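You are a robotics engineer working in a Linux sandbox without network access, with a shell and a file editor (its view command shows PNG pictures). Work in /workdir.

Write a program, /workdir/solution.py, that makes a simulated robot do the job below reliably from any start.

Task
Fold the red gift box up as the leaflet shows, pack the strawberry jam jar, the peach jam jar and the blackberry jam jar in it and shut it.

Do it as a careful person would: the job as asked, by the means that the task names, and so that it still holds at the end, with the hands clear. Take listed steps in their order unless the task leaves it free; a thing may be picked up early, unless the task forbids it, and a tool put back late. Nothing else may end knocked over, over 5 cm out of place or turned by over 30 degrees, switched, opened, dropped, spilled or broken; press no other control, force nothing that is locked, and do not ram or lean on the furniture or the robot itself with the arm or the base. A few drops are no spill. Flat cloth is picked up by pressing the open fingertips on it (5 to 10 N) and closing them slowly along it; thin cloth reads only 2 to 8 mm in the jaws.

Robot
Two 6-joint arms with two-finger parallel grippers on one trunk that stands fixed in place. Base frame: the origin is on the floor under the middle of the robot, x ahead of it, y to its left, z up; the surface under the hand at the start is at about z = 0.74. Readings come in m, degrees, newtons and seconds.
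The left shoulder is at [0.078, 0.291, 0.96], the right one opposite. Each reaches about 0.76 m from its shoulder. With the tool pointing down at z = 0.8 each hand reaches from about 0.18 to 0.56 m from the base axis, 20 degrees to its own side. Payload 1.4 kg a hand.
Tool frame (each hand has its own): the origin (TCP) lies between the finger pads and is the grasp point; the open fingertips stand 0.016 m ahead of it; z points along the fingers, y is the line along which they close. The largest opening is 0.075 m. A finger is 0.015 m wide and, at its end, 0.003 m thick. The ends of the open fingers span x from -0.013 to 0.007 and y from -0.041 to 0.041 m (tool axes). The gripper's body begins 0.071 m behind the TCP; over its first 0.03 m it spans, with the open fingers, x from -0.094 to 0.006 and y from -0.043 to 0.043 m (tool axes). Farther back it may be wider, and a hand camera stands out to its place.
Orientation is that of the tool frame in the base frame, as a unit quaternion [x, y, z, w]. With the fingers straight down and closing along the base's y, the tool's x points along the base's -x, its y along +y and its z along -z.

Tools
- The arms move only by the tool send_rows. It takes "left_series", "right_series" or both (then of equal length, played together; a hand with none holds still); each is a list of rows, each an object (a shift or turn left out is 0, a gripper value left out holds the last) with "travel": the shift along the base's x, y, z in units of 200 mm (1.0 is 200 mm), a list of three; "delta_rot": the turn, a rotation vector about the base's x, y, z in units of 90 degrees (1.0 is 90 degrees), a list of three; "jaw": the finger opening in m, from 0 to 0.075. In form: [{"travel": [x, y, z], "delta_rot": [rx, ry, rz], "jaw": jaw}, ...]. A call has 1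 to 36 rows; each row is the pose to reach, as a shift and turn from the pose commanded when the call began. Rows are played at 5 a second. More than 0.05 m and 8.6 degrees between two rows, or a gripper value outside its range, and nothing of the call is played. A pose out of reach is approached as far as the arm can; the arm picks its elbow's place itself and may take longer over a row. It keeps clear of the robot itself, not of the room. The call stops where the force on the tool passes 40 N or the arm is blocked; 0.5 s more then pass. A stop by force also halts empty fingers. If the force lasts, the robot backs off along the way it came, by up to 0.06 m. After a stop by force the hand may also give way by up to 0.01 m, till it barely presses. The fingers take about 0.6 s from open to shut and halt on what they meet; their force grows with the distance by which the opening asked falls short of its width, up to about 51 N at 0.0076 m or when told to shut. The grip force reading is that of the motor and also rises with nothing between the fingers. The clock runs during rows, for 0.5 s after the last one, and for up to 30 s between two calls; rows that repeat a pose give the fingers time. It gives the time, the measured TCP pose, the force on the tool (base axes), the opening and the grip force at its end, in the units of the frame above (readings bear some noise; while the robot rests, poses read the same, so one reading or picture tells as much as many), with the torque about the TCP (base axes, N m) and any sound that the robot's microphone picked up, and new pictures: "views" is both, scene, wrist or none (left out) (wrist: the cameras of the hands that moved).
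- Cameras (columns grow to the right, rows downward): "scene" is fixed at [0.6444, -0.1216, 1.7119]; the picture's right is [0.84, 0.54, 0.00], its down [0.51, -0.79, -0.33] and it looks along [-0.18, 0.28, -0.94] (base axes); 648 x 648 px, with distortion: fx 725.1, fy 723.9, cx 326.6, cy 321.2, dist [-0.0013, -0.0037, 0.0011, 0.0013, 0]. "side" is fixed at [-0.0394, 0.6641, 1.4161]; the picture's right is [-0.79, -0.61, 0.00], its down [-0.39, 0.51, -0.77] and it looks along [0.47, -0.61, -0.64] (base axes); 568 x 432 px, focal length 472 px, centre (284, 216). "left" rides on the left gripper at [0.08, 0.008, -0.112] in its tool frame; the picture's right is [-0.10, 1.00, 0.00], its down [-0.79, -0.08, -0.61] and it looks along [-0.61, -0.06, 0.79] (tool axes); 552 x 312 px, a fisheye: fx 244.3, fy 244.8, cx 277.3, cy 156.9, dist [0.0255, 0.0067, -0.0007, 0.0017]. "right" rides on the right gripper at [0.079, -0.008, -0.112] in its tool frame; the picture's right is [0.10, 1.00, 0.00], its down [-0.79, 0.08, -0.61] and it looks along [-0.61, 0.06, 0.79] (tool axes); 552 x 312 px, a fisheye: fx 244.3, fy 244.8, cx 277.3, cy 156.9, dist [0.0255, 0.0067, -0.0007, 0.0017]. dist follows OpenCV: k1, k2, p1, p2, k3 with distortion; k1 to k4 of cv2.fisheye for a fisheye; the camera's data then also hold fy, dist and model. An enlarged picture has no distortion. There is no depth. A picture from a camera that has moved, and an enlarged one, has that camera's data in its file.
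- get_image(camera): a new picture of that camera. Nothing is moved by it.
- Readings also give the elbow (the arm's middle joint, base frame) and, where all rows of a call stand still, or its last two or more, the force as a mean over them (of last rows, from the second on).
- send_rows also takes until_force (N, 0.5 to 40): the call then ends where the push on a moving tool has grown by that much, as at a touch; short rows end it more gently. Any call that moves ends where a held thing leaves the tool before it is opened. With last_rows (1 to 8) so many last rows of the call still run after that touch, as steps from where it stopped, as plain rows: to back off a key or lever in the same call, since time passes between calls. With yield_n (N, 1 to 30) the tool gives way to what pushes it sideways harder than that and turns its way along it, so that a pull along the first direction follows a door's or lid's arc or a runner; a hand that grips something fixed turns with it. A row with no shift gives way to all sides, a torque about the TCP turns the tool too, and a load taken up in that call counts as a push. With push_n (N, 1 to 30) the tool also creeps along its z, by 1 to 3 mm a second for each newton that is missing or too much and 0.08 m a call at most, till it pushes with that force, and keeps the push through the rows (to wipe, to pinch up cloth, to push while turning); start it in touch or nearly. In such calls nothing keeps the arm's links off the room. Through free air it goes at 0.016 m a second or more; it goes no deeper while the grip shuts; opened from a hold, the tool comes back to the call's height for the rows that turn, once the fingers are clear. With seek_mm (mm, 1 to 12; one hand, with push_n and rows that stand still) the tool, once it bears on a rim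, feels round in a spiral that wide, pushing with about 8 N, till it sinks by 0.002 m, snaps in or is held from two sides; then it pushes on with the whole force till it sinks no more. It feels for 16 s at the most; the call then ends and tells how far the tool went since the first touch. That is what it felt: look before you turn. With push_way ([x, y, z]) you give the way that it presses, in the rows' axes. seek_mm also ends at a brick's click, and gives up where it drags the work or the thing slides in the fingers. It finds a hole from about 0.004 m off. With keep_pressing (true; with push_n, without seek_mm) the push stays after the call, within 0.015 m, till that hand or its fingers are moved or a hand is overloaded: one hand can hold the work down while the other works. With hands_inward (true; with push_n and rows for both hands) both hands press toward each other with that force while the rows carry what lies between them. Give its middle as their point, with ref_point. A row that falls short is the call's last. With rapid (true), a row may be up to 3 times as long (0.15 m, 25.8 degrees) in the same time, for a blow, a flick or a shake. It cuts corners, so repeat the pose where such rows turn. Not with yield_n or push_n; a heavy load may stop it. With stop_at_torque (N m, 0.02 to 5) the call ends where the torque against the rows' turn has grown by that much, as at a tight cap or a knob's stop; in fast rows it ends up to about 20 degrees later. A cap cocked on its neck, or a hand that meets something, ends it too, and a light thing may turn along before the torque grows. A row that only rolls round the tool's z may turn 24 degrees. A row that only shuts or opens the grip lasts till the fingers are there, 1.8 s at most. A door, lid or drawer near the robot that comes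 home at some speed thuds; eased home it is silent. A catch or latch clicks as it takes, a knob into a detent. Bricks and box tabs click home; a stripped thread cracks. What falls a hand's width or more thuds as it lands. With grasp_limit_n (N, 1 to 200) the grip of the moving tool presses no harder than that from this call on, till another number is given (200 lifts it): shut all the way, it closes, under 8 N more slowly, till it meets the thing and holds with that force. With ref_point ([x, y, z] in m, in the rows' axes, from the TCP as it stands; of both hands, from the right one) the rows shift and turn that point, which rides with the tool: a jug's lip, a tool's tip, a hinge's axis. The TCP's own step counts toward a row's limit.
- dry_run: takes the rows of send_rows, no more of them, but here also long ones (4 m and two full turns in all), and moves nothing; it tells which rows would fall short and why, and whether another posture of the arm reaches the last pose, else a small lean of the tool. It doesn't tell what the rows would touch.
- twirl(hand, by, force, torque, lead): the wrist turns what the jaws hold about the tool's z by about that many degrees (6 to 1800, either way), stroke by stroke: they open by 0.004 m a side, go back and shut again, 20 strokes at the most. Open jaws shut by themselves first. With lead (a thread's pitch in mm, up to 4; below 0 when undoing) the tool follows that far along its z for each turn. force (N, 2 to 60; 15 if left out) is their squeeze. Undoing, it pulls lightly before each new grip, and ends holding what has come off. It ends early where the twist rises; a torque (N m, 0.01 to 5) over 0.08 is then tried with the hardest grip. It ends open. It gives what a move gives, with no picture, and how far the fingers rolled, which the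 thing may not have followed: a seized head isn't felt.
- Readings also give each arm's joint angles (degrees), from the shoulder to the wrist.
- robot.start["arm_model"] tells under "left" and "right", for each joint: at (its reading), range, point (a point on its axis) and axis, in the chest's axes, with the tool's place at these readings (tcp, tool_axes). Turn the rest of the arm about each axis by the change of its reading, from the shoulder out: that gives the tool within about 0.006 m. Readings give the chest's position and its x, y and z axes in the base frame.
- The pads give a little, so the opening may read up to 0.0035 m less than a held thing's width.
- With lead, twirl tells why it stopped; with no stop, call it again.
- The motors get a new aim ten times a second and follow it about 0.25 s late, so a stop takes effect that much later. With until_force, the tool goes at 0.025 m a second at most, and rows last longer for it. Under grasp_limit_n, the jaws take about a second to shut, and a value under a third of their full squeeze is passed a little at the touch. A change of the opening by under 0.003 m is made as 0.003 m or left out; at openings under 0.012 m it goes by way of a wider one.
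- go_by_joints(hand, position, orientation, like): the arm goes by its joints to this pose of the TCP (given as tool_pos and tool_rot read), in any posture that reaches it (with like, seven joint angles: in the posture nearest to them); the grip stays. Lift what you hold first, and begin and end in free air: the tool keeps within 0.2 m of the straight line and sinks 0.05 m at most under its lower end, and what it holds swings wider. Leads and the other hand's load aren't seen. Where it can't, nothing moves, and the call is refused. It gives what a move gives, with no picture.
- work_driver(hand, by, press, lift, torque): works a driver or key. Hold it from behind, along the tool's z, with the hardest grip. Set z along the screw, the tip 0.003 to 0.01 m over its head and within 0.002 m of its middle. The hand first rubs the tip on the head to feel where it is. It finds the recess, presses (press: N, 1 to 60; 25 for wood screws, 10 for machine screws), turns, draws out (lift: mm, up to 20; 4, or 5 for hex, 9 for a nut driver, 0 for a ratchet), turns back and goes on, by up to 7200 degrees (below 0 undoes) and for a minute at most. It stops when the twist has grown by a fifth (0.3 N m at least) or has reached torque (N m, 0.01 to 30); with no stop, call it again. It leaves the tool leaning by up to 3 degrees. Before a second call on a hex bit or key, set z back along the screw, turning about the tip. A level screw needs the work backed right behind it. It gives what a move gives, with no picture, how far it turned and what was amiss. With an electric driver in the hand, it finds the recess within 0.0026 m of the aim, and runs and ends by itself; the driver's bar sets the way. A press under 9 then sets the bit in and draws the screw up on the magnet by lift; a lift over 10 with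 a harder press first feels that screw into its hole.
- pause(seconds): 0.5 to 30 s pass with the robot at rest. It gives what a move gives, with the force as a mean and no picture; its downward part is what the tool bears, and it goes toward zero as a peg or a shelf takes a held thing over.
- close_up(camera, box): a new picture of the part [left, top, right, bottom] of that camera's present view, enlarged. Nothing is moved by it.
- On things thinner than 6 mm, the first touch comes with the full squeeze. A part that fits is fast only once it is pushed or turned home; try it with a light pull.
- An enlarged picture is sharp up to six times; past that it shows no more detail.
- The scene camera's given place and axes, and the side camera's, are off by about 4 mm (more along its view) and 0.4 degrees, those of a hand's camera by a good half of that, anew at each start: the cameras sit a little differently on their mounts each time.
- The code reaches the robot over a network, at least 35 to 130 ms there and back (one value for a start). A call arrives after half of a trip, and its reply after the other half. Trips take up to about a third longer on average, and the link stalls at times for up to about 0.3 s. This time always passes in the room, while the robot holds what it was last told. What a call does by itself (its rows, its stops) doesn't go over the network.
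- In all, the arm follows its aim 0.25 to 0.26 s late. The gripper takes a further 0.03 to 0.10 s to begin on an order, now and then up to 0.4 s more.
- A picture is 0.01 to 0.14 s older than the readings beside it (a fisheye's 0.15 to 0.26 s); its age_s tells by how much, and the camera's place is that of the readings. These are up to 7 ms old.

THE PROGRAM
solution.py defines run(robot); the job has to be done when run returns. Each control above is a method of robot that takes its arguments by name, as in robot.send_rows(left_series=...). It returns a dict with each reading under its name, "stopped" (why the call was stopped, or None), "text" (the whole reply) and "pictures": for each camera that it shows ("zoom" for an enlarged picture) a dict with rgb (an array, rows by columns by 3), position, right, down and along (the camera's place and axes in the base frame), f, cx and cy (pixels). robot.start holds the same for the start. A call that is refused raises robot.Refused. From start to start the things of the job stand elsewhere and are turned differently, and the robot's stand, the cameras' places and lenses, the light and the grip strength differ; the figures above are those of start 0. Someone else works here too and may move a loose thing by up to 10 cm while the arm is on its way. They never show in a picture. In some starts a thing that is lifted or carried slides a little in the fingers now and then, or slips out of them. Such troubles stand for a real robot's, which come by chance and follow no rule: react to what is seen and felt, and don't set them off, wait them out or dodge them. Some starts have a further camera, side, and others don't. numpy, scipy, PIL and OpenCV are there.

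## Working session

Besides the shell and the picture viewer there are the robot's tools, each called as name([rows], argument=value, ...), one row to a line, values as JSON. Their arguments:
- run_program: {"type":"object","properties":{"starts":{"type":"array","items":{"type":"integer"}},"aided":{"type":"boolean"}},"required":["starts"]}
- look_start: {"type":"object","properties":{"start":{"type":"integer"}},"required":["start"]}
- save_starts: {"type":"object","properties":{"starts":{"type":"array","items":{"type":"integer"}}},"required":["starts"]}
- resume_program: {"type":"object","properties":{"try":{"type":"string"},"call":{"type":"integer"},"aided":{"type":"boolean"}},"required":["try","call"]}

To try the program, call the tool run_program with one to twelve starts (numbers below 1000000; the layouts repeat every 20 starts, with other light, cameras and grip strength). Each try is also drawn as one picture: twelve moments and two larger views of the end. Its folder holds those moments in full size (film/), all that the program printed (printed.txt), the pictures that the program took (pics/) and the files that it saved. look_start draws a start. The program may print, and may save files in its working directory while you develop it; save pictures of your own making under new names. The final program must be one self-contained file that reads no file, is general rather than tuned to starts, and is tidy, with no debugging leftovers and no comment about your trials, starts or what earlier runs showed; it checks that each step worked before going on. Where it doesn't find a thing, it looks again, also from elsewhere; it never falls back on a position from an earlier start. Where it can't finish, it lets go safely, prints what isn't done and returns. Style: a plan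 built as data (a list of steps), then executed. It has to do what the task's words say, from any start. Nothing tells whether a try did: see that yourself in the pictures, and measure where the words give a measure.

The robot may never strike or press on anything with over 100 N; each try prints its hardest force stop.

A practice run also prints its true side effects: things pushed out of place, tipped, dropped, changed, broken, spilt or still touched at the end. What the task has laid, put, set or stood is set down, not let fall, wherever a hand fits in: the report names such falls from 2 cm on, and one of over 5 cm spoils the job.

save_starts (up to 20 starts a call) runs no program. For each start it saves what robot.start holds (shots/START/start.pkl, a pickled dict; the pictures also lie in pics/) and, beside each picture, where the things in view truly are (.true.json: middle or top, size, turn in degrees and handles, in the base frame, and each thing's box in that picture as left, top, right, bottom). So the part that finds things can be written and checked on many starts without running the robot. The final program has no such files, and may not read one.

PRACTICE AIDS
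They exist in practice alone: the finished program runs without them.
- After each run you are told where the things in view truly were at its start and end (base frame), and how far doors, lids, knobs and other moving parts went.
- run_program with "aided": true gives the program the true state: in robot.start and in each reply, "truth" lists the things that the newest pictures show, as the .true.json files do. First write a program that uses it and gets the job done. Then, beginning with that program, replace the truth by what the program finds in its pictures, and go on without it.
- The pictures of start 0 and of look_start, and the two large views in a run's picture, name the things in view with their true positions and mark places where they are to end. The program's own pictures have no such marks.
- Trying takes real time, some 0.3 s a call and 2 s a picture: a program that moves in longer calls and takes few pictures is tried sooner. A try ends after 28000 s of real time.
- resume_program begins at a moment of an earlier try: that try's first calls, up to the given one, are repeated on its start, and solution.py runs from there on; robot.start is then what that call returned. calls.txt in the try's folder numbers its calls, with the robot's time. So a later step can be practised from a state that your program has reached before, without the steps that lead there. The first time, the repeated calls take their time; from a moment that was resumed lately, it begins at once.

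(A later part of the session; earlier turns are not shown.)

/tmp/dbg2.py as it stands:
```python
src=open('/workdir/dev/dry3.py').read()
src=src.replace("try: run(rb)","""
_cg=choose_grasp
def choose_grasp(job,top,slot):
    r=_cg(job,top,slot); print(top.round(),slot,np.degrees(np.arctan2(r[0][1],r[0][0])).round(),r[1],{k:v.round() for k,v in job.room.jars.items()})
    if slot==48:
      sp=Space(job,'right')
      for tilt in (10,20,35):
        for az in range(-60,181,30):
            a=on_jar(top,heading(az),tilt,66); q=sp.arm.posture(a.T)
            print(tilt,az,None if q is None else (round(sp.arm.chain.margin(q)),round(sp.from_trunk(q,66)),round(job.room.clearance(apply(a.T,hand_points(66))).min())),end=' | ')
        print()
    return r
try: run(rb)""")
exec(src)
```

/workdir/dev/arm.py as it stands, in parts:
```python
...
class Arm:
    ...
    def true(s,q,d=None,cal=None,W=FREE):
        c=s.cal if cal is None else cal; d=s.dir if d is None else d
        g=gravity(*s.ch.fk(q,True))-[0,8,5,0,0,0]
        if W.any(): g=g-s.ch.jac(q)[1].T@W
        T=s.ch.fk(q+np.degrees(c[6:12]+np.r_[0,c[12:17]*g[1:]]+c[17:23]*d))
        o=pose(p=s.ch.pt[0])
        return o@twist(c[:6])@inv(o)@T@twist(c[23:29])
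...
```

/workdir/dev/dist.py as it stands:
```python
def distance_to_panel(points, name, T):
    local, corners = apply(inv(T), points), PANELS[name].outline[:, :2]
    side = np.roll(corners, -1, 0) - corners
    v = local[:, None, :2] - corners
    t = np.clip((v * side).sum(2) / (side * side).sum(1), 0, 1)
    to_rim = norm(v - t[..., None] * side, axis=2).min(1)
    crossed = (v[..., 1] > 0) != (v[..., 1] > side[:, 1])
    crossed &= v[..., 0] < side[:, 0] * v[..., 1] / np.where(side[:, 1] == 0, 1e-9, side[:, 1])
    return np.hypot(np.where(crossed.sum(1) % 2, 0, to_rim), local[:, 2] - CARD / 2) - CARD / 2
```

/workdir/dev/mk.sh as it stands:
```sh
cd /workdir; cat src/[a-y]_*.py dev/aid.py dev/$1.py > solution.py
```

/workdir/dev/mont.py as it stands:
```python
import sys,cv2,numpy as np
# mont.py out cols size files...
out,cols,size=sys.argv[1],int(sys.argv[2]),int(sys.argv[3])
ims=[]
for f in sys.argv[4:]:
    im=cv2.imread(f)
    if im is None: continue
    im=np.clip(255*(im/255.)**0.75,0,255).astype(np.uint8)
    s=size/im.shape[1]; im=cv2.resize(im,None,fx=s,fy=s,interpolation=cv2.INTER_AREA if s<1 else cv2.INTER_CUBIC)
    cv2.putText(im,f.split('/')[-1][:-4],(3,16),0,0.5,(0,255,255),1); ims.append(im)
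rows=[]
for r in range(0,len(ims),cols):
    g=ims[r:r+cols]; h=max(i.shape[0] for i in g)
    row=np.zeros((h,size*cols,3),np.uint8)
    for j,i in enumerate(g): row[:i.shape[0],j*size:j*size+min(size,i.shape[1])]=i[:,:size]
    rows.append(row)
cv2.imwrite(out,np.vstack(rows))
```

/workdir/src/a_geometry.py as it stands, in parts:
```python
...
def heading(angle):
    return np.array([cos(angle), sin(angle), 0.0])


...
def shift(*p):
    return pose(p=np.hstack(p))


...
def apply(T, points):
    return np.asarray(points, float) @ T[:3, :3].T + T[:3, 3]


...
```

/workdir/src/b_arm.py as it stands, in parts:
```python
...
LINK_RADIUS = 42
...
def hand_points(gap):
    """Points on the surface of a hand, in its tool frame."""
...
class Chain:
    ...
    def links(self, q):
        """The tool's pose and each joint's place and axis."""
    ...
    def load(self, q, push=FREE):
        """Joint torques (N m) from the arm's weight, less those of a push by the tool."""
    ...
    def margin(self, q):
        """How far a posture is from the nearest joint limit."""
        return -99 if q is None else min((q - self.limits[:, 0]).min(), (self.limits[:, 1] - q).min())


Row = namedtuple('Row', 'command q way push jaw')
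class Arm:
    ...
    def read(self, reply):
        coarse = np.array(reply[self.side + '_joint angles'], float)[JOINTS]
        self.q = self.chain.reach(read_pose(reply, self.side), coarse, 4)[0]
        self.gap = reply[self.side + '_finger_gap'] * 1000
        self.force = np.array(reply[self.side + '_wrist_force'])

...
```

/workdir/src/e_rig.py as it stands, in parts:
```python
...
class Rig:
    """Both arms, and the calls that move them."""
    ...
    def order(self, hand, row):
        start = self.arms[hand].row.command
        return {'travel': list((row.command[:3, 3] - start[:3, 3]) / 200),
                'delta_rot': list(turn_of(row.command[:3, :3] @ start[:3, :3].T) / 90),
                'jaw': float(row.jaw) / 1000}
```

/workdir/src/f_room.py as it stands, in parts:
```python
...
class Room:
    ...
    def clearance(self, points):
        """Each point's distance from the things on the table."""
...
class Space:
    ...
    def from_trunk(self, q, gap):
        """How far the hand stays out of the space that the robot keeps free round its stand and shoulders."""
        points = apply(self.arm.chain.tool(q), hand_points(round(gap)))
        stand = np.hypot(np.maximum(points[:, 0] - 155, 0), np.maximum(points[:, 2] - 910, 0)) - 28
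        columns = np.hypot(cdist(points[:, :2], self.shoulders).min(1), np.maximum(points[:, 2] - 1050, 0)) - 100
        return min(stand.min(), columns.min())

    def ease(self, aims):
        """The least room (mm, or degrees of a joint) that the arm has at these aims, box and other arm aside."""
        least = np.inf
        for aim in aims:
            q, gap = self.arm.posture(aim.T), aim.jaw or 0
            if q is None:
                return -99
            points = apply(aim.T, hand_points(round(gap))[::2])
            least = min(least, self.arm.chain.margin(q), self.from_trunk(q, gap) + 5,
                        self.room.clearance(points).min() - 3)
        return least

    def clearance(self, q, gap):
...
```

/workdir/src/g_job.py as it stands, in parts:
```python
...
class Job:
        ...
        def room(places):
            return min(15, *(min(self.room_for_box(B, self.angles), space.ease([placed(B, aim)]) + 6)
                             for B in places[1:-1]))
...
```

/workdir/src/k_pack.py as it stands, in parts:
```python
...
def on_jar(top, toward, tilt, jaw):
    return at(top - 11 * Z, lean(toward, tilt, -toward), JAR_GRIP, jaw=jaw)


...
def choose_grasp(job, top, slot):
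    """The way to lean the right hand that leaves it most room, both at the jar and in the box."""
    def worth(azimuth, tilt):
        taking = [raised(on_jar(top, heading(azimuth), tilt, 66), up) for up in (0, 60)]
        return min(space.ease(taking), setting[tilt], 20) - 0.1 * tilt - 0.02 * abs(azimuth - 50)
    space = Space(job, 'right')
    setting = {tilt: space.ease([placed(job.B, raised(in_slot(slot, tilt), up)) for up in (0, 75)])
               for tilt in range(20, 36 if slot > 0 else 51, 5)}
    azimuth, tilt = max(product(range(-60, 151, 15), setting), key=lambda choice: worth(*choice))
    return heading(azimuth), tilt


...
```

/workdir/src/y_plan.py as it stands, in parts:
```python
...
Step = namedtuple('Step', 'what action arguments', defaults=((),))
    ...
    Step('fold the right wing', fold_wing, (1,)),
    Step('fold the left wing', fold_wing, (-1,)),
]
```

```bash
cd /workdir; ls shots/17/pics; python3 dev/mont.py /tmp/m.png 2 700 shots/17/pics/*scene.png shots/17/pics/*side.png 2>/dev/null || python3 dev/mont.py /tmp/m.png 2 700 shots/17/pics/*scene.png start0/pics/000_side.png; python3 - <<'E'
import json,glob
for n in range(20):
    T=[t for f in glob.glob(f'/workdir/shots/{n}/pics/*.true.json') for t in json.load(open(f))['things']]
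    d={t['name'].split()[0]:t['centre'] for t in T if 'jam' in t['name']}
    print(n,{k:[round(v*1000) for v in c[:2]] for k,c in d.items()})
E
```

```text
000_left.json
000_left.png
000_left.true.json
000_right.json
000_right.png
000_right.true.json
000_scene.json
000_scene.png
000_scene.true.json
000_side.json
000_side.png
000_side.true.json
0 {'strawberry': [351, -158], 'peach': [424, -141], 'blackberry': [497, -125]}
1 {'strawberry': [284, -89], 'peach': [358, -79], 'blackberry': [432, -69]}
2 {'strawberry': [418, -182], 'peach': [493, -178], 'blackberry': [568, -173]}
3 {'strawberry': [330, -213], 'peach': [405, -214], 'blackberry': [480, -215]}
4 {'strawberry': [367, -110], 'peach': [440, -95], 'blackberry': [514, -80]}
5 {'strawberry': [297, -133], 'peach': [371, -143], 'blackberry': [445, -153]}
6 {'strawberry': [396, -100], 'peach': [470, -92], 'blackberry': [545, -83]}
7 {'strawberry': [318, -261], 'peach': [393, -263], 'blackberry': [468, -264]}
8 {'strawberry': [373, -76], 'peach': [448, -77], 'blackberry': [523, -79]}
9 {'strawberry': [297, -247], 'peach': [372, -246], 'blackberry': [447, -246]}
10 {'strawberry': [284, -252], 'peach': [357, -235], 'blackberry': [430, -218]}
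11 {'strawberry': [234, -225], 'peach': [308, -237], 'blackberry': [382, -249]}
12 {'strawberry': [293, -234], 'peach': [367, -243], 'blackberry': [442, -252]}
13 {'strawberry': [361, -75], 'peach': [436, -77], 'blackberry': [511, -78]}
14 {'strawberry': [338, -121], 'peach': [412, -129], 'blackberry': [487, -138]}
15 {'strawberry': [285, -108], 'peach': [359, -120], 'blackberry': [433, -133]}
16 {'strawberry': [463, -161], 'peach': [538, -172], 'blackberry': [612, -182]}
17 {'strawberry': [226, -198], 'peach': [300, -206], 'blackberry': [375, -215]}
18 {'strawberry': [346, -77], 'peach': [419, -91], 'blackberry': [493, -105]}
19 {'strawberry': [359, -157], 'peach': [433, -147], 'blackberry': [507, -136]}
```

View /tmp/m.png

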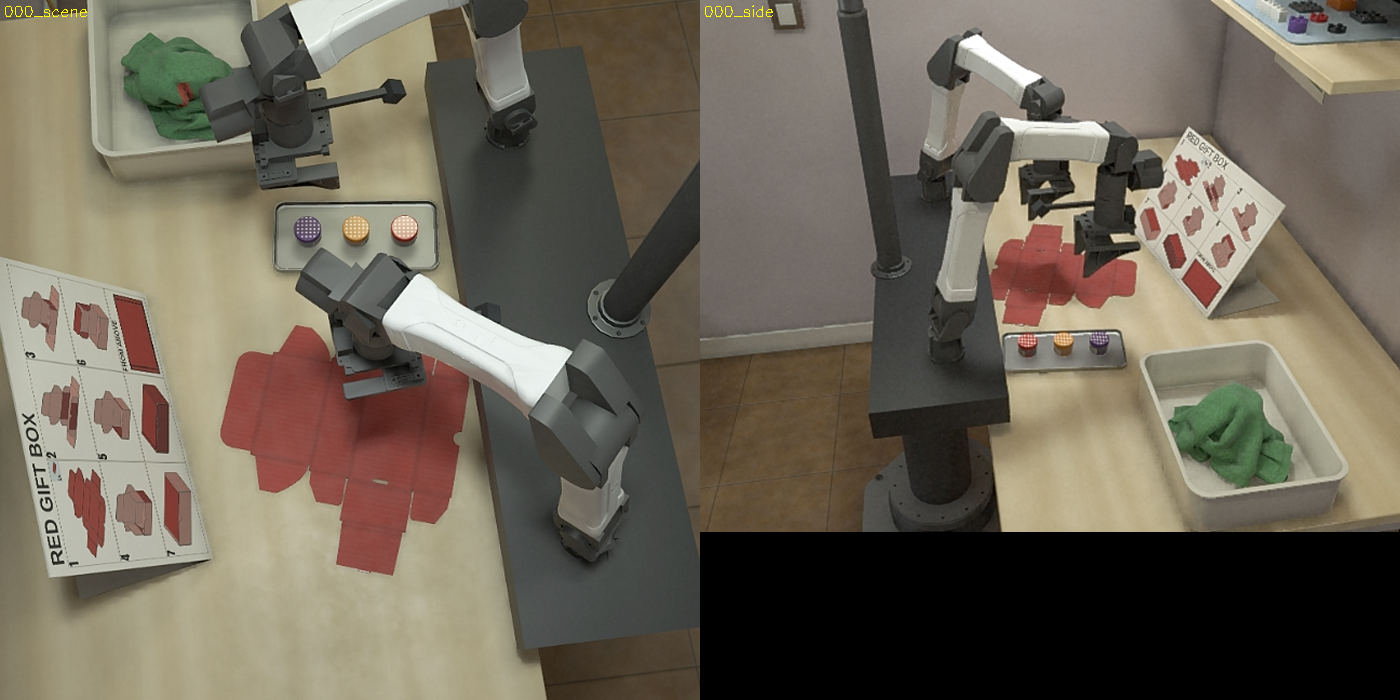

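```bash
cd /workdir; cat > dev/x3.py <<'E'
def run(robot):
    rig=Rig(robot); arm=rig.arms['right']
    def ok(T,jaw):
        mid=Row(shift(60,0,60)@T,0,0,0,jaw)
        r=robot.dry_run(right_series=[rig.order('right',mid),rig.order('right',Row(T,0,0,0,jaw))])
        return r
    T=on_jar(np.array([226,-198,779.]),heading(90),20,58).T
    r=ok(T,58); print({k:v for k,v in r.items() if k!='pictures'})
    T=on_jar(np.array([326,-198,779.]),heading(90),20,58).T
    r=ok(T,58); print({k:v for k,v in r.items() if k!='pictures'})
    good=r['text']
    for z in (779,839):
      for jaw in (42,58):
        for az,tilt in ((90,20),(90,35),(100,20),(120,20),(135,25),(150,25),(150,35),(0,20),(-60,20)):
            lo,hi=170,330
            for _ in range(6):
                x=(lo+hi)/2; T=on_jar(np.array([x,-198,z]),heading(az),tilt,jaw).T
                if ok(T,jaw)['text']==good: hi=x
                else: lo=x
            T=on_jar(np.array([hi,-198,z]),heading(az),tilt,jaw).T; P=apply(T,hand_points(jaw)); k=np.hypot(np.maximum(P[:,0]-155,0),np.maximum(P[:,2]-910,0)).argmin()
            print(z,jaw,az,tilt,'x',hi,'nearest',P[k].round(),hand_points(jaw)[k].round())
E
sh dev/mk.sh x3
```

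```text
(no output)
```

run_program(starts=[17], aided=true)

```text
start 17: the program ran to its end; ended at 31 s after 218 calls; force stops 0; side effects: none; picture: runs/068_start17/film.png
truly, at the start (base frame, m): red gift box middle [0.286, 0.102, 0.741], turned -108.0 degrees; strawberry jam jar middle [0.226, -0.198, 0.761], turned -96.0 degrees; red gift box inside top [0.29, 0.101, 0.743], turned -108.0 degrees; peach jam jar middle [0.3, -0.206, 0.761], turned -96.0 degrees; blackberry jam jar middle [0.375, -0.215, 0.761], turned -96.0 degrees; red gift box right outer wall middle [0.249, -0.012, 0.741], turned to -0.0 degrees (shut 90.0, open 0.0); red gift box right front ear middle [0.183, 0.022, 0.741], turned to -0.0 degrees (shut 90.0, open 0.0); red gift box front wall middle [0.214, 0.125, 0.741], turned to 0.0 degrees (shut 90.0, open 0.0); red gift box right back ear middle [0.324, -0.023, 0.741], turned to 0.0 degrees (shut 90.0, open 0.0); red gift box right wall top middle [0.24, -0.043, 0.741], turned to -0.0 degrees (shut 90.0, open 0.0); red gift box back wall middle [0.358, 0.079, 0.741], turned to -0.0 degrees (shut 90.0, open 0.0); tasting jar tray middle [0.3, -0.206, 0.746], turned -96.0 degrees; red gift box right inner wall middle [0.23, -0.073, 0.741], turned to -0.0 degrees (shut 90.0, open 0.0); red gift box right lid wing middle [0.398, -0.039, 0.741], turned to 0.0 degrees (shut 90.0, open 0.0); red gift box lid middle [0.428, 0.057, 0.741], turned to -0.0 degrees (shut 90.0, open 0.0); red gift box left outer wall middle [0.322, 0.217, 0.741], turned to -0.0 degrees (shut 90.0, open 0.0)
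truly, at the end (base frame, m): red gift box middle [0.286, 0.102, 0.741], turned -108.0 degrees; strawberry jam jar middle [0.226, -0.198, 0.761], turned -96.0 degrees; red gift box inside top [0.29, 0.101, 0.743], turned -108.0 degrees; peach jam jar middle [0.3, -0.206, 0.761], turned -96.0 degrees; blackberry jam jar middle [0.375, -0.215, 0.761], turned -96.0 degrees; red gift box right outer wall middle [0.249, -0.012, 0.741], turned to -0.0 degrees (shut 90.0, open 0.0); red gift box right front ear middle [0.183, 0.022, 0.741], turned to -0.0 degrees (shut 90.0, open 0.0); red gift box front wall middle [0.214, 0.125, 0.741], turned to 0.0 degrees (shut 90.0, open 0.0); red gift box right back ear middle [0.324, -0.023, 0.741], turned to 0.0 degrees (shut 90.0, open 0.0); red gift box right wall top middle [0.24, -0.043, 0.741], turned to -0.0 degrees (shut 90.0, open 0.0); red gift box back wall middle [0.358, 0.079, 0.741], turned to -0.0 degrees (shut 90.0, open 0.0); tasting jar tray middle [0.3, -0.206, 0.746], turned -96.0 degrees; red gift box right inner wall middle [0.23, -0.073, 0.741], turned to -0.0 degrees (shut 90.0, open 0.0); red gift box right lid wing middle [0.398, -0.039, 0.741], turned to 0.0 degrees (shut 90.0, open 0.0); red gift box lid middle [0.428, 0.057, 0.741], turned to -0.0 degrees (shut 90.0, open 0.0); red gift box left outer wall middle [0.322, 0.217, 0.741], turned to -0.0 degrees (shut 90.0, open 0.0)
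truly, parts that move: red gift box right outer wall turns from 90 (shut) to 0 (open) degrees: -0 at the start, -0 to -0 on the way, -0 at the end; red gift box right front ear turns from 90 (shut) to 0 (open) degrees: -0 at the start, -0 to -0 on the way, -0 at the end; red gift box front wall turns from 90 (shut) to 0 (open) degrees: 0 at the start, 0 to 0 on the way, 0 at the end; red gift box right back ear turns from 90 (shut) to 0 (open) degrees: 0 at the start, 0 to 0 on the way, 0 at the end; red gift box right wall top turns from 90 (shut) to 0 (open) degrees: -0 at the start, -0 to -0 on the way, -0 at the end; red gift box back wall turns from 90 (shut) to 0 (open) degrees: -0 at the start, -0 to -0 on the way, -0 at the end; red gift box right inner wall turns from 90 (shut) to 0 (open) degrees: -0 at the start, -0 to -0 on the way, -0 at the end; red gift box right lid wing turns from 90 (shut) to 0 (open) degrees: 0 at the start, 0 to 0 on the way, 0 at the end
 'moves': 'turns', 'axis': [0.95, -0.3, 0.0], 'pivot': [0.313, 0.189, 0.741], 'now': -0.0, 'shut_open': [90.0, 0.0]}]}
779 42 90 20 x 225.0 nearest [ 177. -229.  818.] [  6.  48. -50.]
779 42 90 35 x 227.5 nearest [ 180. -241.  809.] [  6.  48. -50.]
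779 42 100 20 x 235.0 nearest [ 177. -144.  853.] [-94.  48. -50.]
779 42 120 20 x 247.5 nearest [ 175. -168.  853.] [-94.  48. -50.]
779 42 135 25 x 330 nearest [ 257. -193.  858.] [-94.  48. -50.]
779 42 150 25 x 330 nearest [ 258. -212.  858.] [-94.  48. -50.]
779 42 150 35 x 330 nearest [ 272. -220.  866.] [-94.  48. -50.]
779 42 0 20 x 307.5 nearest [ 164. -217.  853.] [ 100.  -19. -121.]
779 42 -60 20 x 252.5 nearest [164. -83. 853.] [ 100.  -19. -121.]
779 58 90 20 x 225.0 nearest [ 169. -229.  818.] [  6.  56. -50.]
779 58 90 35 x 227.5 nearest [ 172. -241.  809.] [  6.  56. -50.]
779 58 100 20 x 235.0 nearest [ 169. -146.  853.] [-94.  56. -50.]
779 58 120 20 x 247.5 nearest [ 168. -172.  853.] [-94.  56. -50.]
779 58 135 25 x 330 nearest [ 251. -199.  858.] [-94.  56. -50.]
779 58 150 25 x 330 nearest [ 254. -219.  858.] [-94.  56. -50.]
779 58 150 35 x 330 nearest [ 268. -227.  866.] [-94.  56. -50.]
779 58 0 20 x 307.5 nearest [ 164. -217.  853.] [ 100.  -19. -121.]
779 58 -60 20 x 252.5 nearest [164. -83. 853.] [ 100.  -19. -121.]
839 42 90 20 x 212.5 nearest [ 165. -229.  878.] [  6.  48. -50.]
839 42 90 35 x 217.5 nearest [ 170. -241.  869.] [  6.  48. -50.]
839 42 100 20 x 210.0 nearest [ 155. -152.  905.] [-84.  46. -46.]
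839 42 120 20 x 212.5 nearest [ 151. -179.  897.] [-74.  44. -41.]
839 42 135 25 x 330 nearest [ 257. -193.  918.] [-94.  48. -50.]
839 42 150 25 x 330 nearest [ 258. -212.  918.] [-94.  48. -50.]
839 42 150 35 x 330 nearest [ 272. -220.  926.] [-94.  48. -50.]
839 42 0 20 x 185.0 nearest [ 154. -223.  878.] [  6. -25. -50.]
839 42 -60 20 x 217.5 nearest [ 139. -100.  904.] [  85.  -19. -106.]
839 58 90 20 x 212.5 nearest [ 157. -229.  878.] [  6.  56. -50.]
839 58 90 35 x 217.5 nearest [ 162. -241.  869.] [  6.  56. -50.]
839 58 100 20 x 210.0 nearest [ 155. -208.  890.] [-27.  56. -50.]
839 58 120 20 x 212.5 nearest [ 154. -202.  893.] [-52.  53. -44.]
839 58 135 25 x 330 nearest [ 251. -199.  918.] [-94.  56. -50.]
839 58 150 25 x 330 nearest [ 254. -219.  918.] [-94.  56. -50.]
839 58 150 35 x 330 nearest [ 268. -227.  926.] [-94.  56. -50.]
839 58 0 20 x 185.0 nearest [ 154. -231.  878.] [  6. -33. -50.]
839 58 -60 20 x 217.5 nearest [ 153. -199.  878.] [  6. -56. -50.]
```

```bash
cd /workdir; python3 - <<'E'
s=open('src/f_room.py').read()
s=s.replace("np.maximum(points[:, 2] - 910, 0)) - 28","np.maximum(points[:, 2] - 895, 0)) - 18")
open('src/f_room.py','w').write(s)
s=open('src/k_pack.py').read()
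s=s.replace(", 66)",", 60)").replace("for tilt in range(20, 36 if slot > 0 else 51, 5)}","for tilt in range(int(-0.4 * slot), 36 if slot > 0 else 51, 5)}")
s=s.replace("- 0.1 * tilt - 0.02 * abs(azimuth - 50)","- 0.1 * abs(tilt - 20) - 0.02 * abs(azimuth - 50)")
open('src/k_pack.py','w').write(s)
E
sh dev/mk.sh x2; for s in 17 16 10; do S=$s python3 /tmp/dbg2.py | grep -v '|'; done
```

```text
[ 226. -198.  778.] 48 90.0 6 {'peach': array([ 300., -206.,  778.]), 'blackberry': array([ 375., -215.,  778.])}
[ 300. -206.  778.] 0 0.0 10 {'blackberry': array([ 375., -215.,  778.])}
[ 375. -215.  778.] -48 45.0 19 {}
18approach/travel l {'room': 0}; 19roll_side l {'arms': -4}; 23pack_jar/travel r {'trunk': -4}; 23pack_jar r {'trunk': -12, 'room': 1}; 23pack_jar/pinch r {'trunk': -12}; 24pack_jar r {'trunk': 1}; 24pack_jar/pinch r {'trunk': 1}; 
3[286.102.-108.] 4[348.221.-6.] 6[375.100.-19.] 8[375.225.-90.] 15[390.220.-81.] 23[385.85.-90.] pushes 0
sim 590 s, cpu 16 s
[ 463. -161.  778.] 48 45.0 1 {'peach': array([ 538., -172.,  778.]), 'blackberry': array([ 612., -182.,  778.])}
[ 538. -172.  778.] 0 45.0 10 {'blackberry': array([ 612., -182.,  778.])}
[ 612. -182.  778.] -48 30.0 19 {}
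19roll_side l {'arms': -4}; 25pack_jar r {'room': 1}; 25pack_jar/pinch r {'room': 1}; 
3[472.194.-76.] 4[391.226.-5.] 6[395.160.-24.] 8[385.225.-90.] 15[390.220.-81.] 23[385.85.-90.] pushes 0
sim 598 s, cpu 16 s
[ 284. -252.  778.] 48 45.0 1 {'peach': array([ 357., -235.,  778.]), 'blackberry': array([ 430., -218.,  778.])}
[ 357. -235.  778.] 0 45.0 10 {'blackberry': array([ 430., -218.,  778.])}
[ 430. -218.  778.] -48 45.0 19 {}
6approach/travel l {'room': -13}; 6lift_flap l {'room': -17}; 19roll_side l {'arms': -4}; 23pack_jar r {'room': 1}; 
3[349.135.-94.] 4[372.218.-5.] 6[395.160.-24.] 8[375.225.-90.] 15[380.220.-81.] 23[385.85.-90.] pushes 0
sim 589 s, cpu 16 s
```

```bash
cd /workdir; python3 - <<'E'
s=open('src/f_room.py').read()
s=s.replace("""            least = min(least, self.arm.chain.margin(q), self.from_trunk(q, gap) + 5,
                        self.room.clearance(points).min() - 3)""","""            wrist = self.arm.chain.links(q)[1][3:]
            least = min(least, self.arm.chain.margin(q), self.from_trunk(q, gap) + 5,
                        self.room.clearance(points).min() - 3, self.room.clearance(wrist).min() - LINK_RADIUS + 5)""")
open('src/f_room.py','w').write(s)
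s=open('src/k_pack.py').read()
s=s.replace("for tilt in range(int(-0.4 * slot), 36 if slot > 0 else 51, 5)}","for tilt in range(20 if slot < 0 else 10, 36 if slot > 0 else 51, 5)}")
open('src/k_pack.py','w').write(s)
E
sh dev/mk.sh x2; for s in 10 17 7 0 6 16; do S=$s python3 dev/dry3.py ; done
```

```text
19roll_side l {'arms': -4}; 23pack_jar r {'room': 1}; 25pack_jar r {'room': 1}; 25pack_jar/pinch r {'room': 1}; 
3[349.135.-94.] 4[372.218.-5.] 6[385.160.-19.] 8[375.225.-90.] 15[380.220.-81.] 23[385.85.-90.] pushes 0
sim 588 s, cpu 16 s
18approach/travel l {'room': 0}; 19roll_side l {'arms': -4}; 23pack_jar r {'trunk': -12, 'room': 1}; 23pack_jar/pinch r {'trunk': -12}; 24pack_jar r {'trunk': 1}; 24pack_jar/pinch r {'trunk': 1}; 25pack_jar r {'room': 1}; 
3[286.102.-108.] 4[348.221.-6.] 6[375.100.-19.] 8[375.225.-90.] 15[390.220.-81.] 23[385.85.-90.] pushes 0
sim 589 s, cpu 16 s
19roll_side l {'arms': -4}; 23pack_jar r {'room': 1}; 25pack_jar r {'room': 1}; 25pack_jar/pinch r {'room': 1}; 
3[313.168.-142.] 4[369.218.-3.] 6[395.160.-24.] 8[375.225.-90.] 15[390.220.-81.] 23[385.85.-90.] pushes 0
sim 582 s, cpu 15 s
19roll_side l {'arms': -4}; 25pack_jar r {'room': 1}; 25pack_jar/pinch r {'room': 1}; 
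3[411.134.-24.] 4[366.211.-6.] 6[395.160.-24.] 8[375.225.-90.] 15[390.220.-81.] 23[385.85.-90.] pushes 0
sim 541 s, cpu 13 s
19roll_side l {'arms': -4}; 25pack_jar r {'room': 1}; 25pack_jar/pinch r {'room': 1}; 
3[411.182.-36.] 4[381.222.-4.] 6[395.160.-24.] 8[375.225.-90.] 15[390.220.-81.] 23[385.100.-85.] pushes 0
sim 553 s, cpu 13 s
19roll_side l {'arms': -4}; 25pack_jar r {'room': 1}; 25pack_jar/pinch r {'room': 1}; 
3[472.194.-76.] 4[391.226.-5.] 6[395.160.-24.] 8[385.225.-90.] 15[390.220.-81.] 23[385.85.-90.] pushes 0
sim 592 s, cpu 15 s
```

```bash
cd /workdir; python3 - <<'E'
s=open('src/y_plan.py').read()
s=s.replace("""    Step('fold the left wing', fold_wing, (-1,)),
""","""    Step('fold the left wing', fold_wing, (-1,)),
    Step('let go of the left wing', free_wing, (-1,)),
    Step('let go of the right wing', free_wing, (1,)),
""")
open('src/y_plan.py','w').write(s)
E
sh dev/mk.sh x2; S=10 python3 dev/dry3.py
```

```text
19roll_side l {'arms': -4}; 23pack_jar r {'room': 1}; 25pack_jar r {'room': 1}; 25pack_jar/pinch r {'room': 1}; 
3[349.135.-94.] 4[372.218.-5.] 6[385.160.-19.] 8[375.225.-90.] 15[380.220.-81.] 23[385.85.-90.] pushes 0
sim 595 s, cpu 16 s
```

run_program(starts=[10,17,16,7], aided=true)

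```text
start 10: the program ran to its end; ended at 354 s after 203 calls; force stops 0; side effects: gift is still touched; picture: runs/069_start10/film.png
truly, at the start (base frame, m): red gift box middle [0.349, 0.135, 0.741], turned -94.0 degrees; strawberry jam jar middle [0.284, -0.252, 0.761], turned -77.0 degrees; red gift box inside top [0.353, 0.135, 0.743], turned -94.0 degrees; peach jam jar middle [0.357, -0.235, 0.761], turned -77.0 degrees; blackberry jam jar middle [0.43, -0.218, 0.761], turned -77.0 degrees; tasting jar tray middle [0.357, -0.235, 0.746], turned -77.0 degrees; red gift box front wall middle [0.274, 0.14, 0.741], turned to 0.0 degrees (shut 90.0, open 0.0); red gift box right front ear middle [0.268, 0.033, 0.741], turned to -0.0 degrees (shut 90.0, open 0.0); red gift box right outer wall middle [0.341, 0.015, 0.741], turned to -0.0 degrees (shut 90.0, open 0.0); red gift box right inner wall middle [0.336, -0.049, 0.741], turned to -0.0 degrees (shut 90.0, open 0.0); red gift box back wall middle [0.425, 0.13, 0.741], turned to -0.0 degrees (shut 90.0, open 0.0); red gift box right wall top middle [0.338, -0.017, 0.741], turned to -0.0 degrees (shut 90.0, open 0.0); red gift box right back ear middle [0.415, 0.022, 0.741], turned to 0.0 degrees (shut 90.0, open 0.0); red gift box left front ear middle [0.283, 0.247, 0.741], turned to -0.0 degrees (shut 90.0, open 0.0); red gift box left outer wall middle [0.358, 0.255, 0.741], turned to -0.0 degrees (shut 90.0, open 0.0); red gift box left back ear middle [0.43, 0.237, 0.741], turned to 0.0 degrees (shut 90.0, open 0.0)
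truly, at the end (base frame, m): red gift box middle [0.386, 0.197, 0.741], turned -24.0 degrees; strawberry jam jar middle [0.284, -0.252, 0.761], turned -77.0 degrees; red gift box inside top [0.388, 0.201, 0.743], turned -24.0 degrees; peach jam jar middle [0.357, -0.235, 0.761], turned -77.0 degrees; blackberry jam jar middle [0.43, -0.218, 0.761], turned -77.0 degrees; red gift box right outer wall middle [0.496, 0.148, 0.742], turned to 0.1 degrees (shut 90.0, open 0.0); red gift box right front ear middle [0.461, 0.101, 0.767], turned to -1.2 degrees (shut 90.0, open 0.0); red gift box right wall top middle [0.525, 0.135, 0.742], turned to 0.3 degrees (shut 90.0, open 0.0); red gift box right back ear middle [0.515, 0.22, 0.742], turned to 1.1 degrees (shut 90.0, open 0.0); red gift box front wall middle [0.363, 0.145, 0.768], turned to 68.9 degrees (shut 90.0, open 0.0); red gift box tuck flap middle [0.475, 0.395, 0.753], turned to 27.4 degrees (shut 90.0, open 0.0); red gift box right inner wall middle [0.554, 0.122, 0.742], turned to 0.1 degrees (shut 90.0, open 0.0); red gift box back wall middle [0.417, 0.266, 0.742], turned to 0.0 degrees (shut 90.0, open 0.0); red gift box lid middle [0.447, 0.333, 0.742], turned to -0.0 degrees (shut 90.0, open 0.0); red gift box right lid wing middle [0.539, 0.292, 0.742], turned to 0.7 degrees (shut 90.0, open 0.0); red gift box left lid wing middle [0.356, 0.374, 0.742], turned to 0.2 degrees (shut 90.0, open 0.0)
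truly, parts that move: red gift box front wall turns from 90 (shut) to 0 (open) degrees: 0 at the start, 0 to 142 on the way, 68.9 at the end; red gift box right front ear turns from 90 (shut) to 0 (open) degrees: -0 at the start, -9 to -0 on the way, -1.2 at the end; red gift box right outer wall turns from 90 (shut) to 0 (open) degrees: -0 at the start, -1.2 to 0.8 on the way, 0.1 at the end; red gift box right inner wall turns from 90 (shut) to 0 (open) degrees: -0 at the start, -0 to 0.1 on the way, 0.1 at the end; red gift box back wall turns from 90 (shut) to 0 (open) degrees: -0 at the start, -0.1 to 1.2 on the way, 0 at the end; red gift box right wall top turns from 90 (shut) to 0 (open) degrees: -0 at the start, -0 to 1 on the way, 0.3 at the end; red gift box right back ear turns from 90 (shut) to 0 (open) degrees: 0 at the start, 0 to 1.1 on the way, 1.1 at the end; red gift box left front ear turns from 90 (shut) to 0 (open) degrees: -0 at the start, -8.9 to -0 on the way, -1.2 at the end
TROUBLE 7 fold the back wall up stopped in row 9 (right hand): the arm was blocked (hand on something outside); the commanded pose is now the measured one raise_back/move/move/play/play

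start 17: the program ran to its end; ended at 287 s after 166 calls; force stops 0; side effects: none; picture: runs/069_start17/film.png
truly, at the start (base frame, m): red gift box middle [0.286, 0.102, 0.741], turned -108.0 degrees; strawberry jam jar middle [0.226, -0.198, 0.761], turned -96.0 degrees; red gift box inside top [0.29, 0.101, 0.743], turned -108.0 degrees; peach jam jar middle [0.3, -0.206, 0.761], turned -96.0 degrees; blackberry jam jar middle [0.375, -0.215, 0.761], turned -96.0 degrees; red gift box right outer wall middle [0.249, -0.012, 0.741], turned to -0.0 degrees (shut 90.0, open 0.0); red gift box right front ear middle [0.183, 0.022, 0.741], turned to -0.0 degrees (shut 90.0, open 0.0); red gift box front wall middle [0.214, 0.125, 0.741], turned to 0.0 degrees (shut 90.0, open 0.0); red gift box right back ear middle [0.324, -0.023, 0.741], turned to 0.0 degrees (shut 90.0, open 0.0); red gift box right wall top middle [0.24, -0.043, 0.741], turned to -0.0 degrees (shut 90.0, open 0.0); red gift box back wall middle [0.358, 0.079, 0.741], turned to -0.0 degrees (shut 90.0, open 0.0); tasting jar tray middle [0.3, -0.206, 0.746], turned -96.0 degrees; red gift box right inner wall middle [0.23, -0.073, 0.741], turned to -0.0 degrees (shut 90.0, open 0.0); red gift box right lid wing middle [0.398, -0.039, 0.741], turned to 0.0 degrees (shut 90.0, open 0.0); red gift box lid middle [0.428, 0.057, 0.741], turned to -0.0 degrees (shut 90.0, open 0.0); red gift box left outer wall middle [0.322, 0.217, 0.741], turned to -0.0 degrees (shut 90.0, open 0.0)
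truly, at the end (base frame, m): red gift box middle [0.342, 0.229, 0.742], turned -1.0 degrees; strawberry jam jar middle [0.226, -0.198, 0.761], turned -96.0 degrees; red gift box inside top [0.342, 0.233, 0.743], turned -1.0 degrees; peach jam jar middle [0.3, -0.206, 0.761], turned -96.0 degrees; blackberry jam jar middle [0.375, -0.215, 0.761], turned -96.0 degrees; red gift box front wall middle [0.341, 0.154, 0.743], turned to 2.9 degrees (shut 90.0, open 0.0); red gift box left front ear middle [0.233, 0.157, 0.743], turned to 0.0 degrees (shut 90.0, open 0.0); red gift box left outer wall middle [0.222, 0.231, 0.742], turned to 0.3 degrees (shut 90.0, open 0.0); red gift box right front ear middle [0.448, 0.153, 0.743], turned to 0.0 degrees (shut 90.0, open 0.0); red gift box left wall top middle [0.19, 0.232, 0.742], turned to -0.0 degrees (shut 90.0, open 0.0); red gift box back wall middle [0.344, 0.304, 0.741], turned to 0.0 degrees (shut 90.0, open 0.0); red gift box right outer wall middle [0.462, 0.226, 0.742], turned to 0.1 degrees (shut 90.0, open 0.0); red gift box left back ear middle [0.236, 0.305, 0.742], turned to 0.0 degrees (shut 90.0, open 0.0); red gift box left inner wall middle [0.158, 0.233, 0.742], turned to 0.0 degrees (shut 90.0, open 0.0); red gift box right wall top middle [0.494, 0.226, 0.742], turned to -0.0 degrees (shut 90.0, open 0.0); red gift box right back ear middle [0.451, 0.3, 0.742], turned to 0.1 degrees (shut 90.0, open 0.0)
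truly, parts that move: red gift box right outer wall turns from 90 (shut) to 0 (open) degrees: -0 at the start, -0 to 0.1 on the way, 0.1 at the end; red gift box right front ear turns from 90 (shut) to 0 (open) degrees: -0 at the start, -0 to -0 on the way, 0 at the end; red gift box front wall turns from 90 (shut) to 0 (open) degrees: 0 at the start, 0 to 2.9 on the way, 2.9 at the end; red gift box right back ear turns from 90 (shut) to 0 (open) degrees: 0 at the start, 0 to 0.4 on the way, 0.1 at the end; red gift box right wall top turns from 90 (shut) to 0 (open) degrees: -0 at the start, -0 to -0 on the way, -0 at the end; red gift box back wall turns from 90 (shut) to 0 (open) degrees: -0 at the start, -0 to -0 on the way, 0 at the end; red gift box right inner wall turns from 90 (shut) to 0 (open) degrees: -0 at the start, -0 to -0 on the way, 0 at the end; red gift box right lid wing turns from 90 (shut) to 0 (open) degrees: 0 at the start, 0 to 0 on the way, 0 at the end
TROUBLE 4 lift the front wall the edge of the front flap slipped off the finger lift_flap/expect

start 16: the program ran to its end; ended at 191 s after 112 calls; force stops 0; side effects: gift front is still touched; picture: runs/069_start16/film.png
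truly, at the start (base frame, m): red gift box middle [0.472, 0.194, 0.741], turned -76.0 degrees; strawberry jam jar middle [0.463, -0.161, 0.761], turned -98.0 degrees; red gift box inside top [0.476, 0.195, 0.743], turned -76.0 degrees; peach jam jar middle [0.538, -0.172, 0.761], turned -98.0 degrees; blackberry jam jar middle [0.612, -0.182, 0.761], turned -98.0 degrees; red gift box front wall middle [0.399, 0.176, 0.741], turned to 0.0 degrees (shut 90.0, open 0.0); red gift box left front ear middle [0.375, 0.28, 0.741], turned to -0.0 degrees (shut 90.0, open 0.0); red gift box right front ear middle [0.426, 0.072, 0.741], turned to -0.0 degrees (shut 90.0, open 0.0); red gift box left outer wall middle [0.444, 0.31, 0.741], turned to -0.0 degrees (shut 90.0, open 0.0); red gift box right outer wall middle [0.501, 0.077, 0.741], turned to -0.0 degrees (shut 90.0, open 0.0); red gift box left wall top middle [0.436, 0.342, 0.741], turned to -0.0 degrees (shut 90.0, open 0.0); red gift box back wall middle [0.546, 0.212, 0.741], turned to -0.0 degrees (shut 90.0, open 0.0); red gift box right wall top middle [0.509, 0.046, 0.741], turned to -0.0 degrees (shut 90.0, open 0.0); red gift box left inner wall middle [0.428, 0.372, 0.741], turned to -0.0 degrees (shut 90.0, open 0.0); red gift box left back ear middle [0.518, 0.316, 0.741], turned to 0.0 degrees (shut 90.0, open 0.0); red gift box right inner wall middle [0.516, 0.015, 0.741], turned to -0.0 degrees (shut 90.0, open 0.0)
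truly, at the end (base frame, m): red gift box middle [0.419, 0.186, 0.742], turned -9.0 degrees; strawberry jam jar middle [0.463, -0.161, 0.761], turned -98.0 degrees; red gift box inside top [0.42, 0.19, 0.743], turned -9.0 degrees; peach jam jar middle [0.538, -0.172, 0.761], turned -98.0 degrees; blackberry jam jar middle [0.612, -0.182, 0.761], turned -98.0 degrees; red gift box right front ear middle [0.513, 0.096, 0.742], turned to 0.1 degrees (shut 90.0, open 0.0); red gift box front wall middle [0.407, 0.112, 0.742], turned to -0.1 degrees (shut 90.0, open 0.0); red gift box right outer wall middle [0.537, 0.167, 0.742], turned to -0.0 degrees (shut 90.0, open 0.0); red gift box right wall top middle [0.569, 0.162, 0.742], turned to 0.0 degrees (shut 90.0, open 0.0); red gift box right inner wall middle [0.6, 0.157, 0.742], turned to 0.0 degrees (shut 90.0, open 0.0); red gift box left front ear middle [0.301, 0.13, 0.742], turned to 0.0 degrees (shut 90.0, open 0.0); red gift box right back ear middle [0.537, 0.242, 0.742], turned to 0.1 degrees (shut 90.0, open 0.0); red gift box back wall middle [0.431, 0.261, 0.742], turned to -0.0 degrees (shut 90.0, open 0.0); red gift box left outer wall middle [0.3, 0.205, 0.741], turned to -0.4 degrees (shut 90.0, open 0.0); red gift box left wall top middle [0.268, 0.21, 0.741], turned to -0.0 degrees (shut 90.0, open 0.0); tasting jar tray middle [0.538, -0.172, 0.746], turned -98.0 degrees
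truly, parts that move: red gift box front wall turns from 90 (shut) to 0 (open) degrees: 0 at the start, -0.1 to 0 on the way, -0.1 at the end; red gift box left front ear turns from 90 (shut) to 0 (open) degrees: -0 at the start, -0 to -0 on the way, 0 at the end; red gift box right front ear turns from 90 (shut) to 0 (open) degrees: -0 at the start, -0.2 to 0.1 on the way, 0.1 at the end; red gift box left outer wall turns from 90 (shut) to 0 (open) degrees: -0 at the start, -0.4 to -0 on the way, -0.4 at the end; red gift box right outer wall turns from 90 (shut) to 0 (open) degrees: -0 at the start, -0 to 0.2 on the way, -0 at the end; red gift box left wall top turns from 90 (shut) to 0 (open) degrees: -0 at the start, -0 to -0 on the way, -0 at the end; red gift box back wall turns from 90 (shut) to 0 (open) degrees: -0 at the start, -0 to -0 on the way, -0 at the end; red gift box right wall top turns from 90 (shut) to 0 (open) degrees: -0 at the start, -0 to -0 on the way, 0 at the end
TROUBLE 3 turn the blank out of the left arm's reach turn_blank/move/move/solve

start 7: the program ran to its end; ended at 238 s after 128 calls; force stops 0; side effects: none; picture: runs/069_start7/film.png
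truly, at the start (base frame, m): red gift box middle [0.313, 0.168, 0.741], turned -142.0 degrees; strawberry jam jar middle [0.318, -0.261, 0.761], turned -91.0 degrees; red gift box inside top [0.315, 0.165, 0.743], turned -142.0 degrees; peach jam jar middle [0.393, -0.263, 0.761], turned -91.0 degrees; blackberry jam jar middle [0.468, -0.264, 0.761], turned -91.0 degrees; tasting jar tray middle [0.393, -0.263, 0.746], turned -91.0 degrees; red gift box right back ear middle [0.273, 0.044, 0.741], turned to 0.0 degrees (shut 90.0, open 0.0); red gift box right outer wall middle [0.218, 0.095, 0.741], turned to -0.0 degrees (shut 90.0, open 0.0); red gift box right wall top middle [0.192, 0.075, 0.741], turned to -0.0 degrees (shut 90.0, open 0.0); red gift box right lid wing middle [0.325, -0.011, 0.741], turned to 0.0 degrees (shut 90.0, open 0.0); red gift box right inner wall middle [0.168, 0.056, 0.741], turned to -0.0 degrees (shut 90.0, open 0.0); red gift box back wall middle [0.359, 0.108, 0.741], turned to -0.0 degrees (shut 90.0, open 0.0); red gift box right front ear middle [0.183, 0.161, 0.741], turned to -0.0 degrees (shut 90.0, open 0.0); red gift box lid middle [0.404, 0.05, 0.741], turned to -0.0 degrees (shut 90.0, open 0.0); red gift box front wall middle [0.267, 0.227, 0.741], turned to 0.0 degrees (shut 90.0, open 0.0); red gift box tuck flap middle [0.447, -0.006, 0.741], turned to -0.0 degrees (shut 90.0, open 0.0)
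truly, at the end (base frame, m): red gift box middle [0.373, 0.21, 0.742], turned -7.0 degrees; strawberry jam jar middle [0.318, -0.261, 0.761], turned -91.0 degrees; red gift box inside top [0.373, 0.214, 0.743], turned -7.0 degrees; peach jam jar middle [0.393, -0.263, 0.761], turned -91.0 degrees; blackberry jam jar middle [0.468, -0.264, 0.761], turned -91.0 degrees; red gift box front wall middle [0.364, 0.135, 0.744], turned to 4.0 degrees (shut 90.0, open 0.0); red gift box left front ear middle [0.257, 0.149, 0.743], turned to 0.0 degrees (shut 90.0, open 0.0); red gift box left outer wall middle [0.253, 0.224, 0.742], turned to 0.0 degrees (shut 90.0, open 0.0); red gift box right front ear middle [0.471, 0.124, 0.743], turned to 0.1 degrees (shut 90.0, open 0.0); red gift box left wall top middle [0.221, 0.228, 0.742], turned to -0.0 degrees (shut 90.0, open 0.0); red gift box back wall middle [0.381, 0.285, 0.742], turned to -0.0 degrees (shut 90.0, open 0.0); red gift box right outer wall middle [0.492, 0.195, 0.742], turned to 0.1 degrees (shut 90.0, open 0.0); red gift box left back ear middle [0.275, 0.296, 0.742], turned to 0.0 degrees (shut 90.0, open 0.0); red gift box left inner wall middle [0.19, 0.231, 0.742], turned to 0.0 degrees (shut 90.0, open 0.0); red gift box right wall top middle [0.524, 0.192, 0.742], turned to 0.0 degrees (shut 90.0, open 0.0); red gift box right back ear middle [0.488, 0.27, 0.742], turned to 0.0 degrees (shut 90.0, open 0.0)
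truly, parts that move: red gift box right back ear turns from 90 (shut) to 0 (open) degrees: 0 at the start, 0 to 0.1 on the way, 0 at the end; red gift box right outer wall turns from 90 (shut) to 0 (open) degrees: -0 at the start, -0 to 0.1 on the way, 0.1 at the end; red gift box right wall top turns from 90 (shut) to 0 (open) degrees: -0 at the start, -0 to -0 on the way, 0 at the end; red gift box right lid wing turns from 90 (shut) to 0 (open) degrees: 0 at the start, 0 to 0 on the way, 0 at the end; red gift box right inner wall turns from 90 (shut) to 0 (open) degrees: -0 at the start, -0 to -0 on the way, -0 at the end; red gift box back wall turns from 90 (shut) to 0 (open) degrees: -0 at the start, -0 to -0 on the way, -0 at the end; red gift box right front ear turns from 90 (shut) to 0 (open) degrees: -0 at the start, -0 to 0.1 on the way, 0.1 at the end; red gift box lid turns from 90 (shut) to 0 (open) degrees: -0 at the start, -0 to -0 on the way, -0 at the end
TROUBLE 4 lift the front wall the edge of the front flap slipped off the finger lift_flap/expect
```

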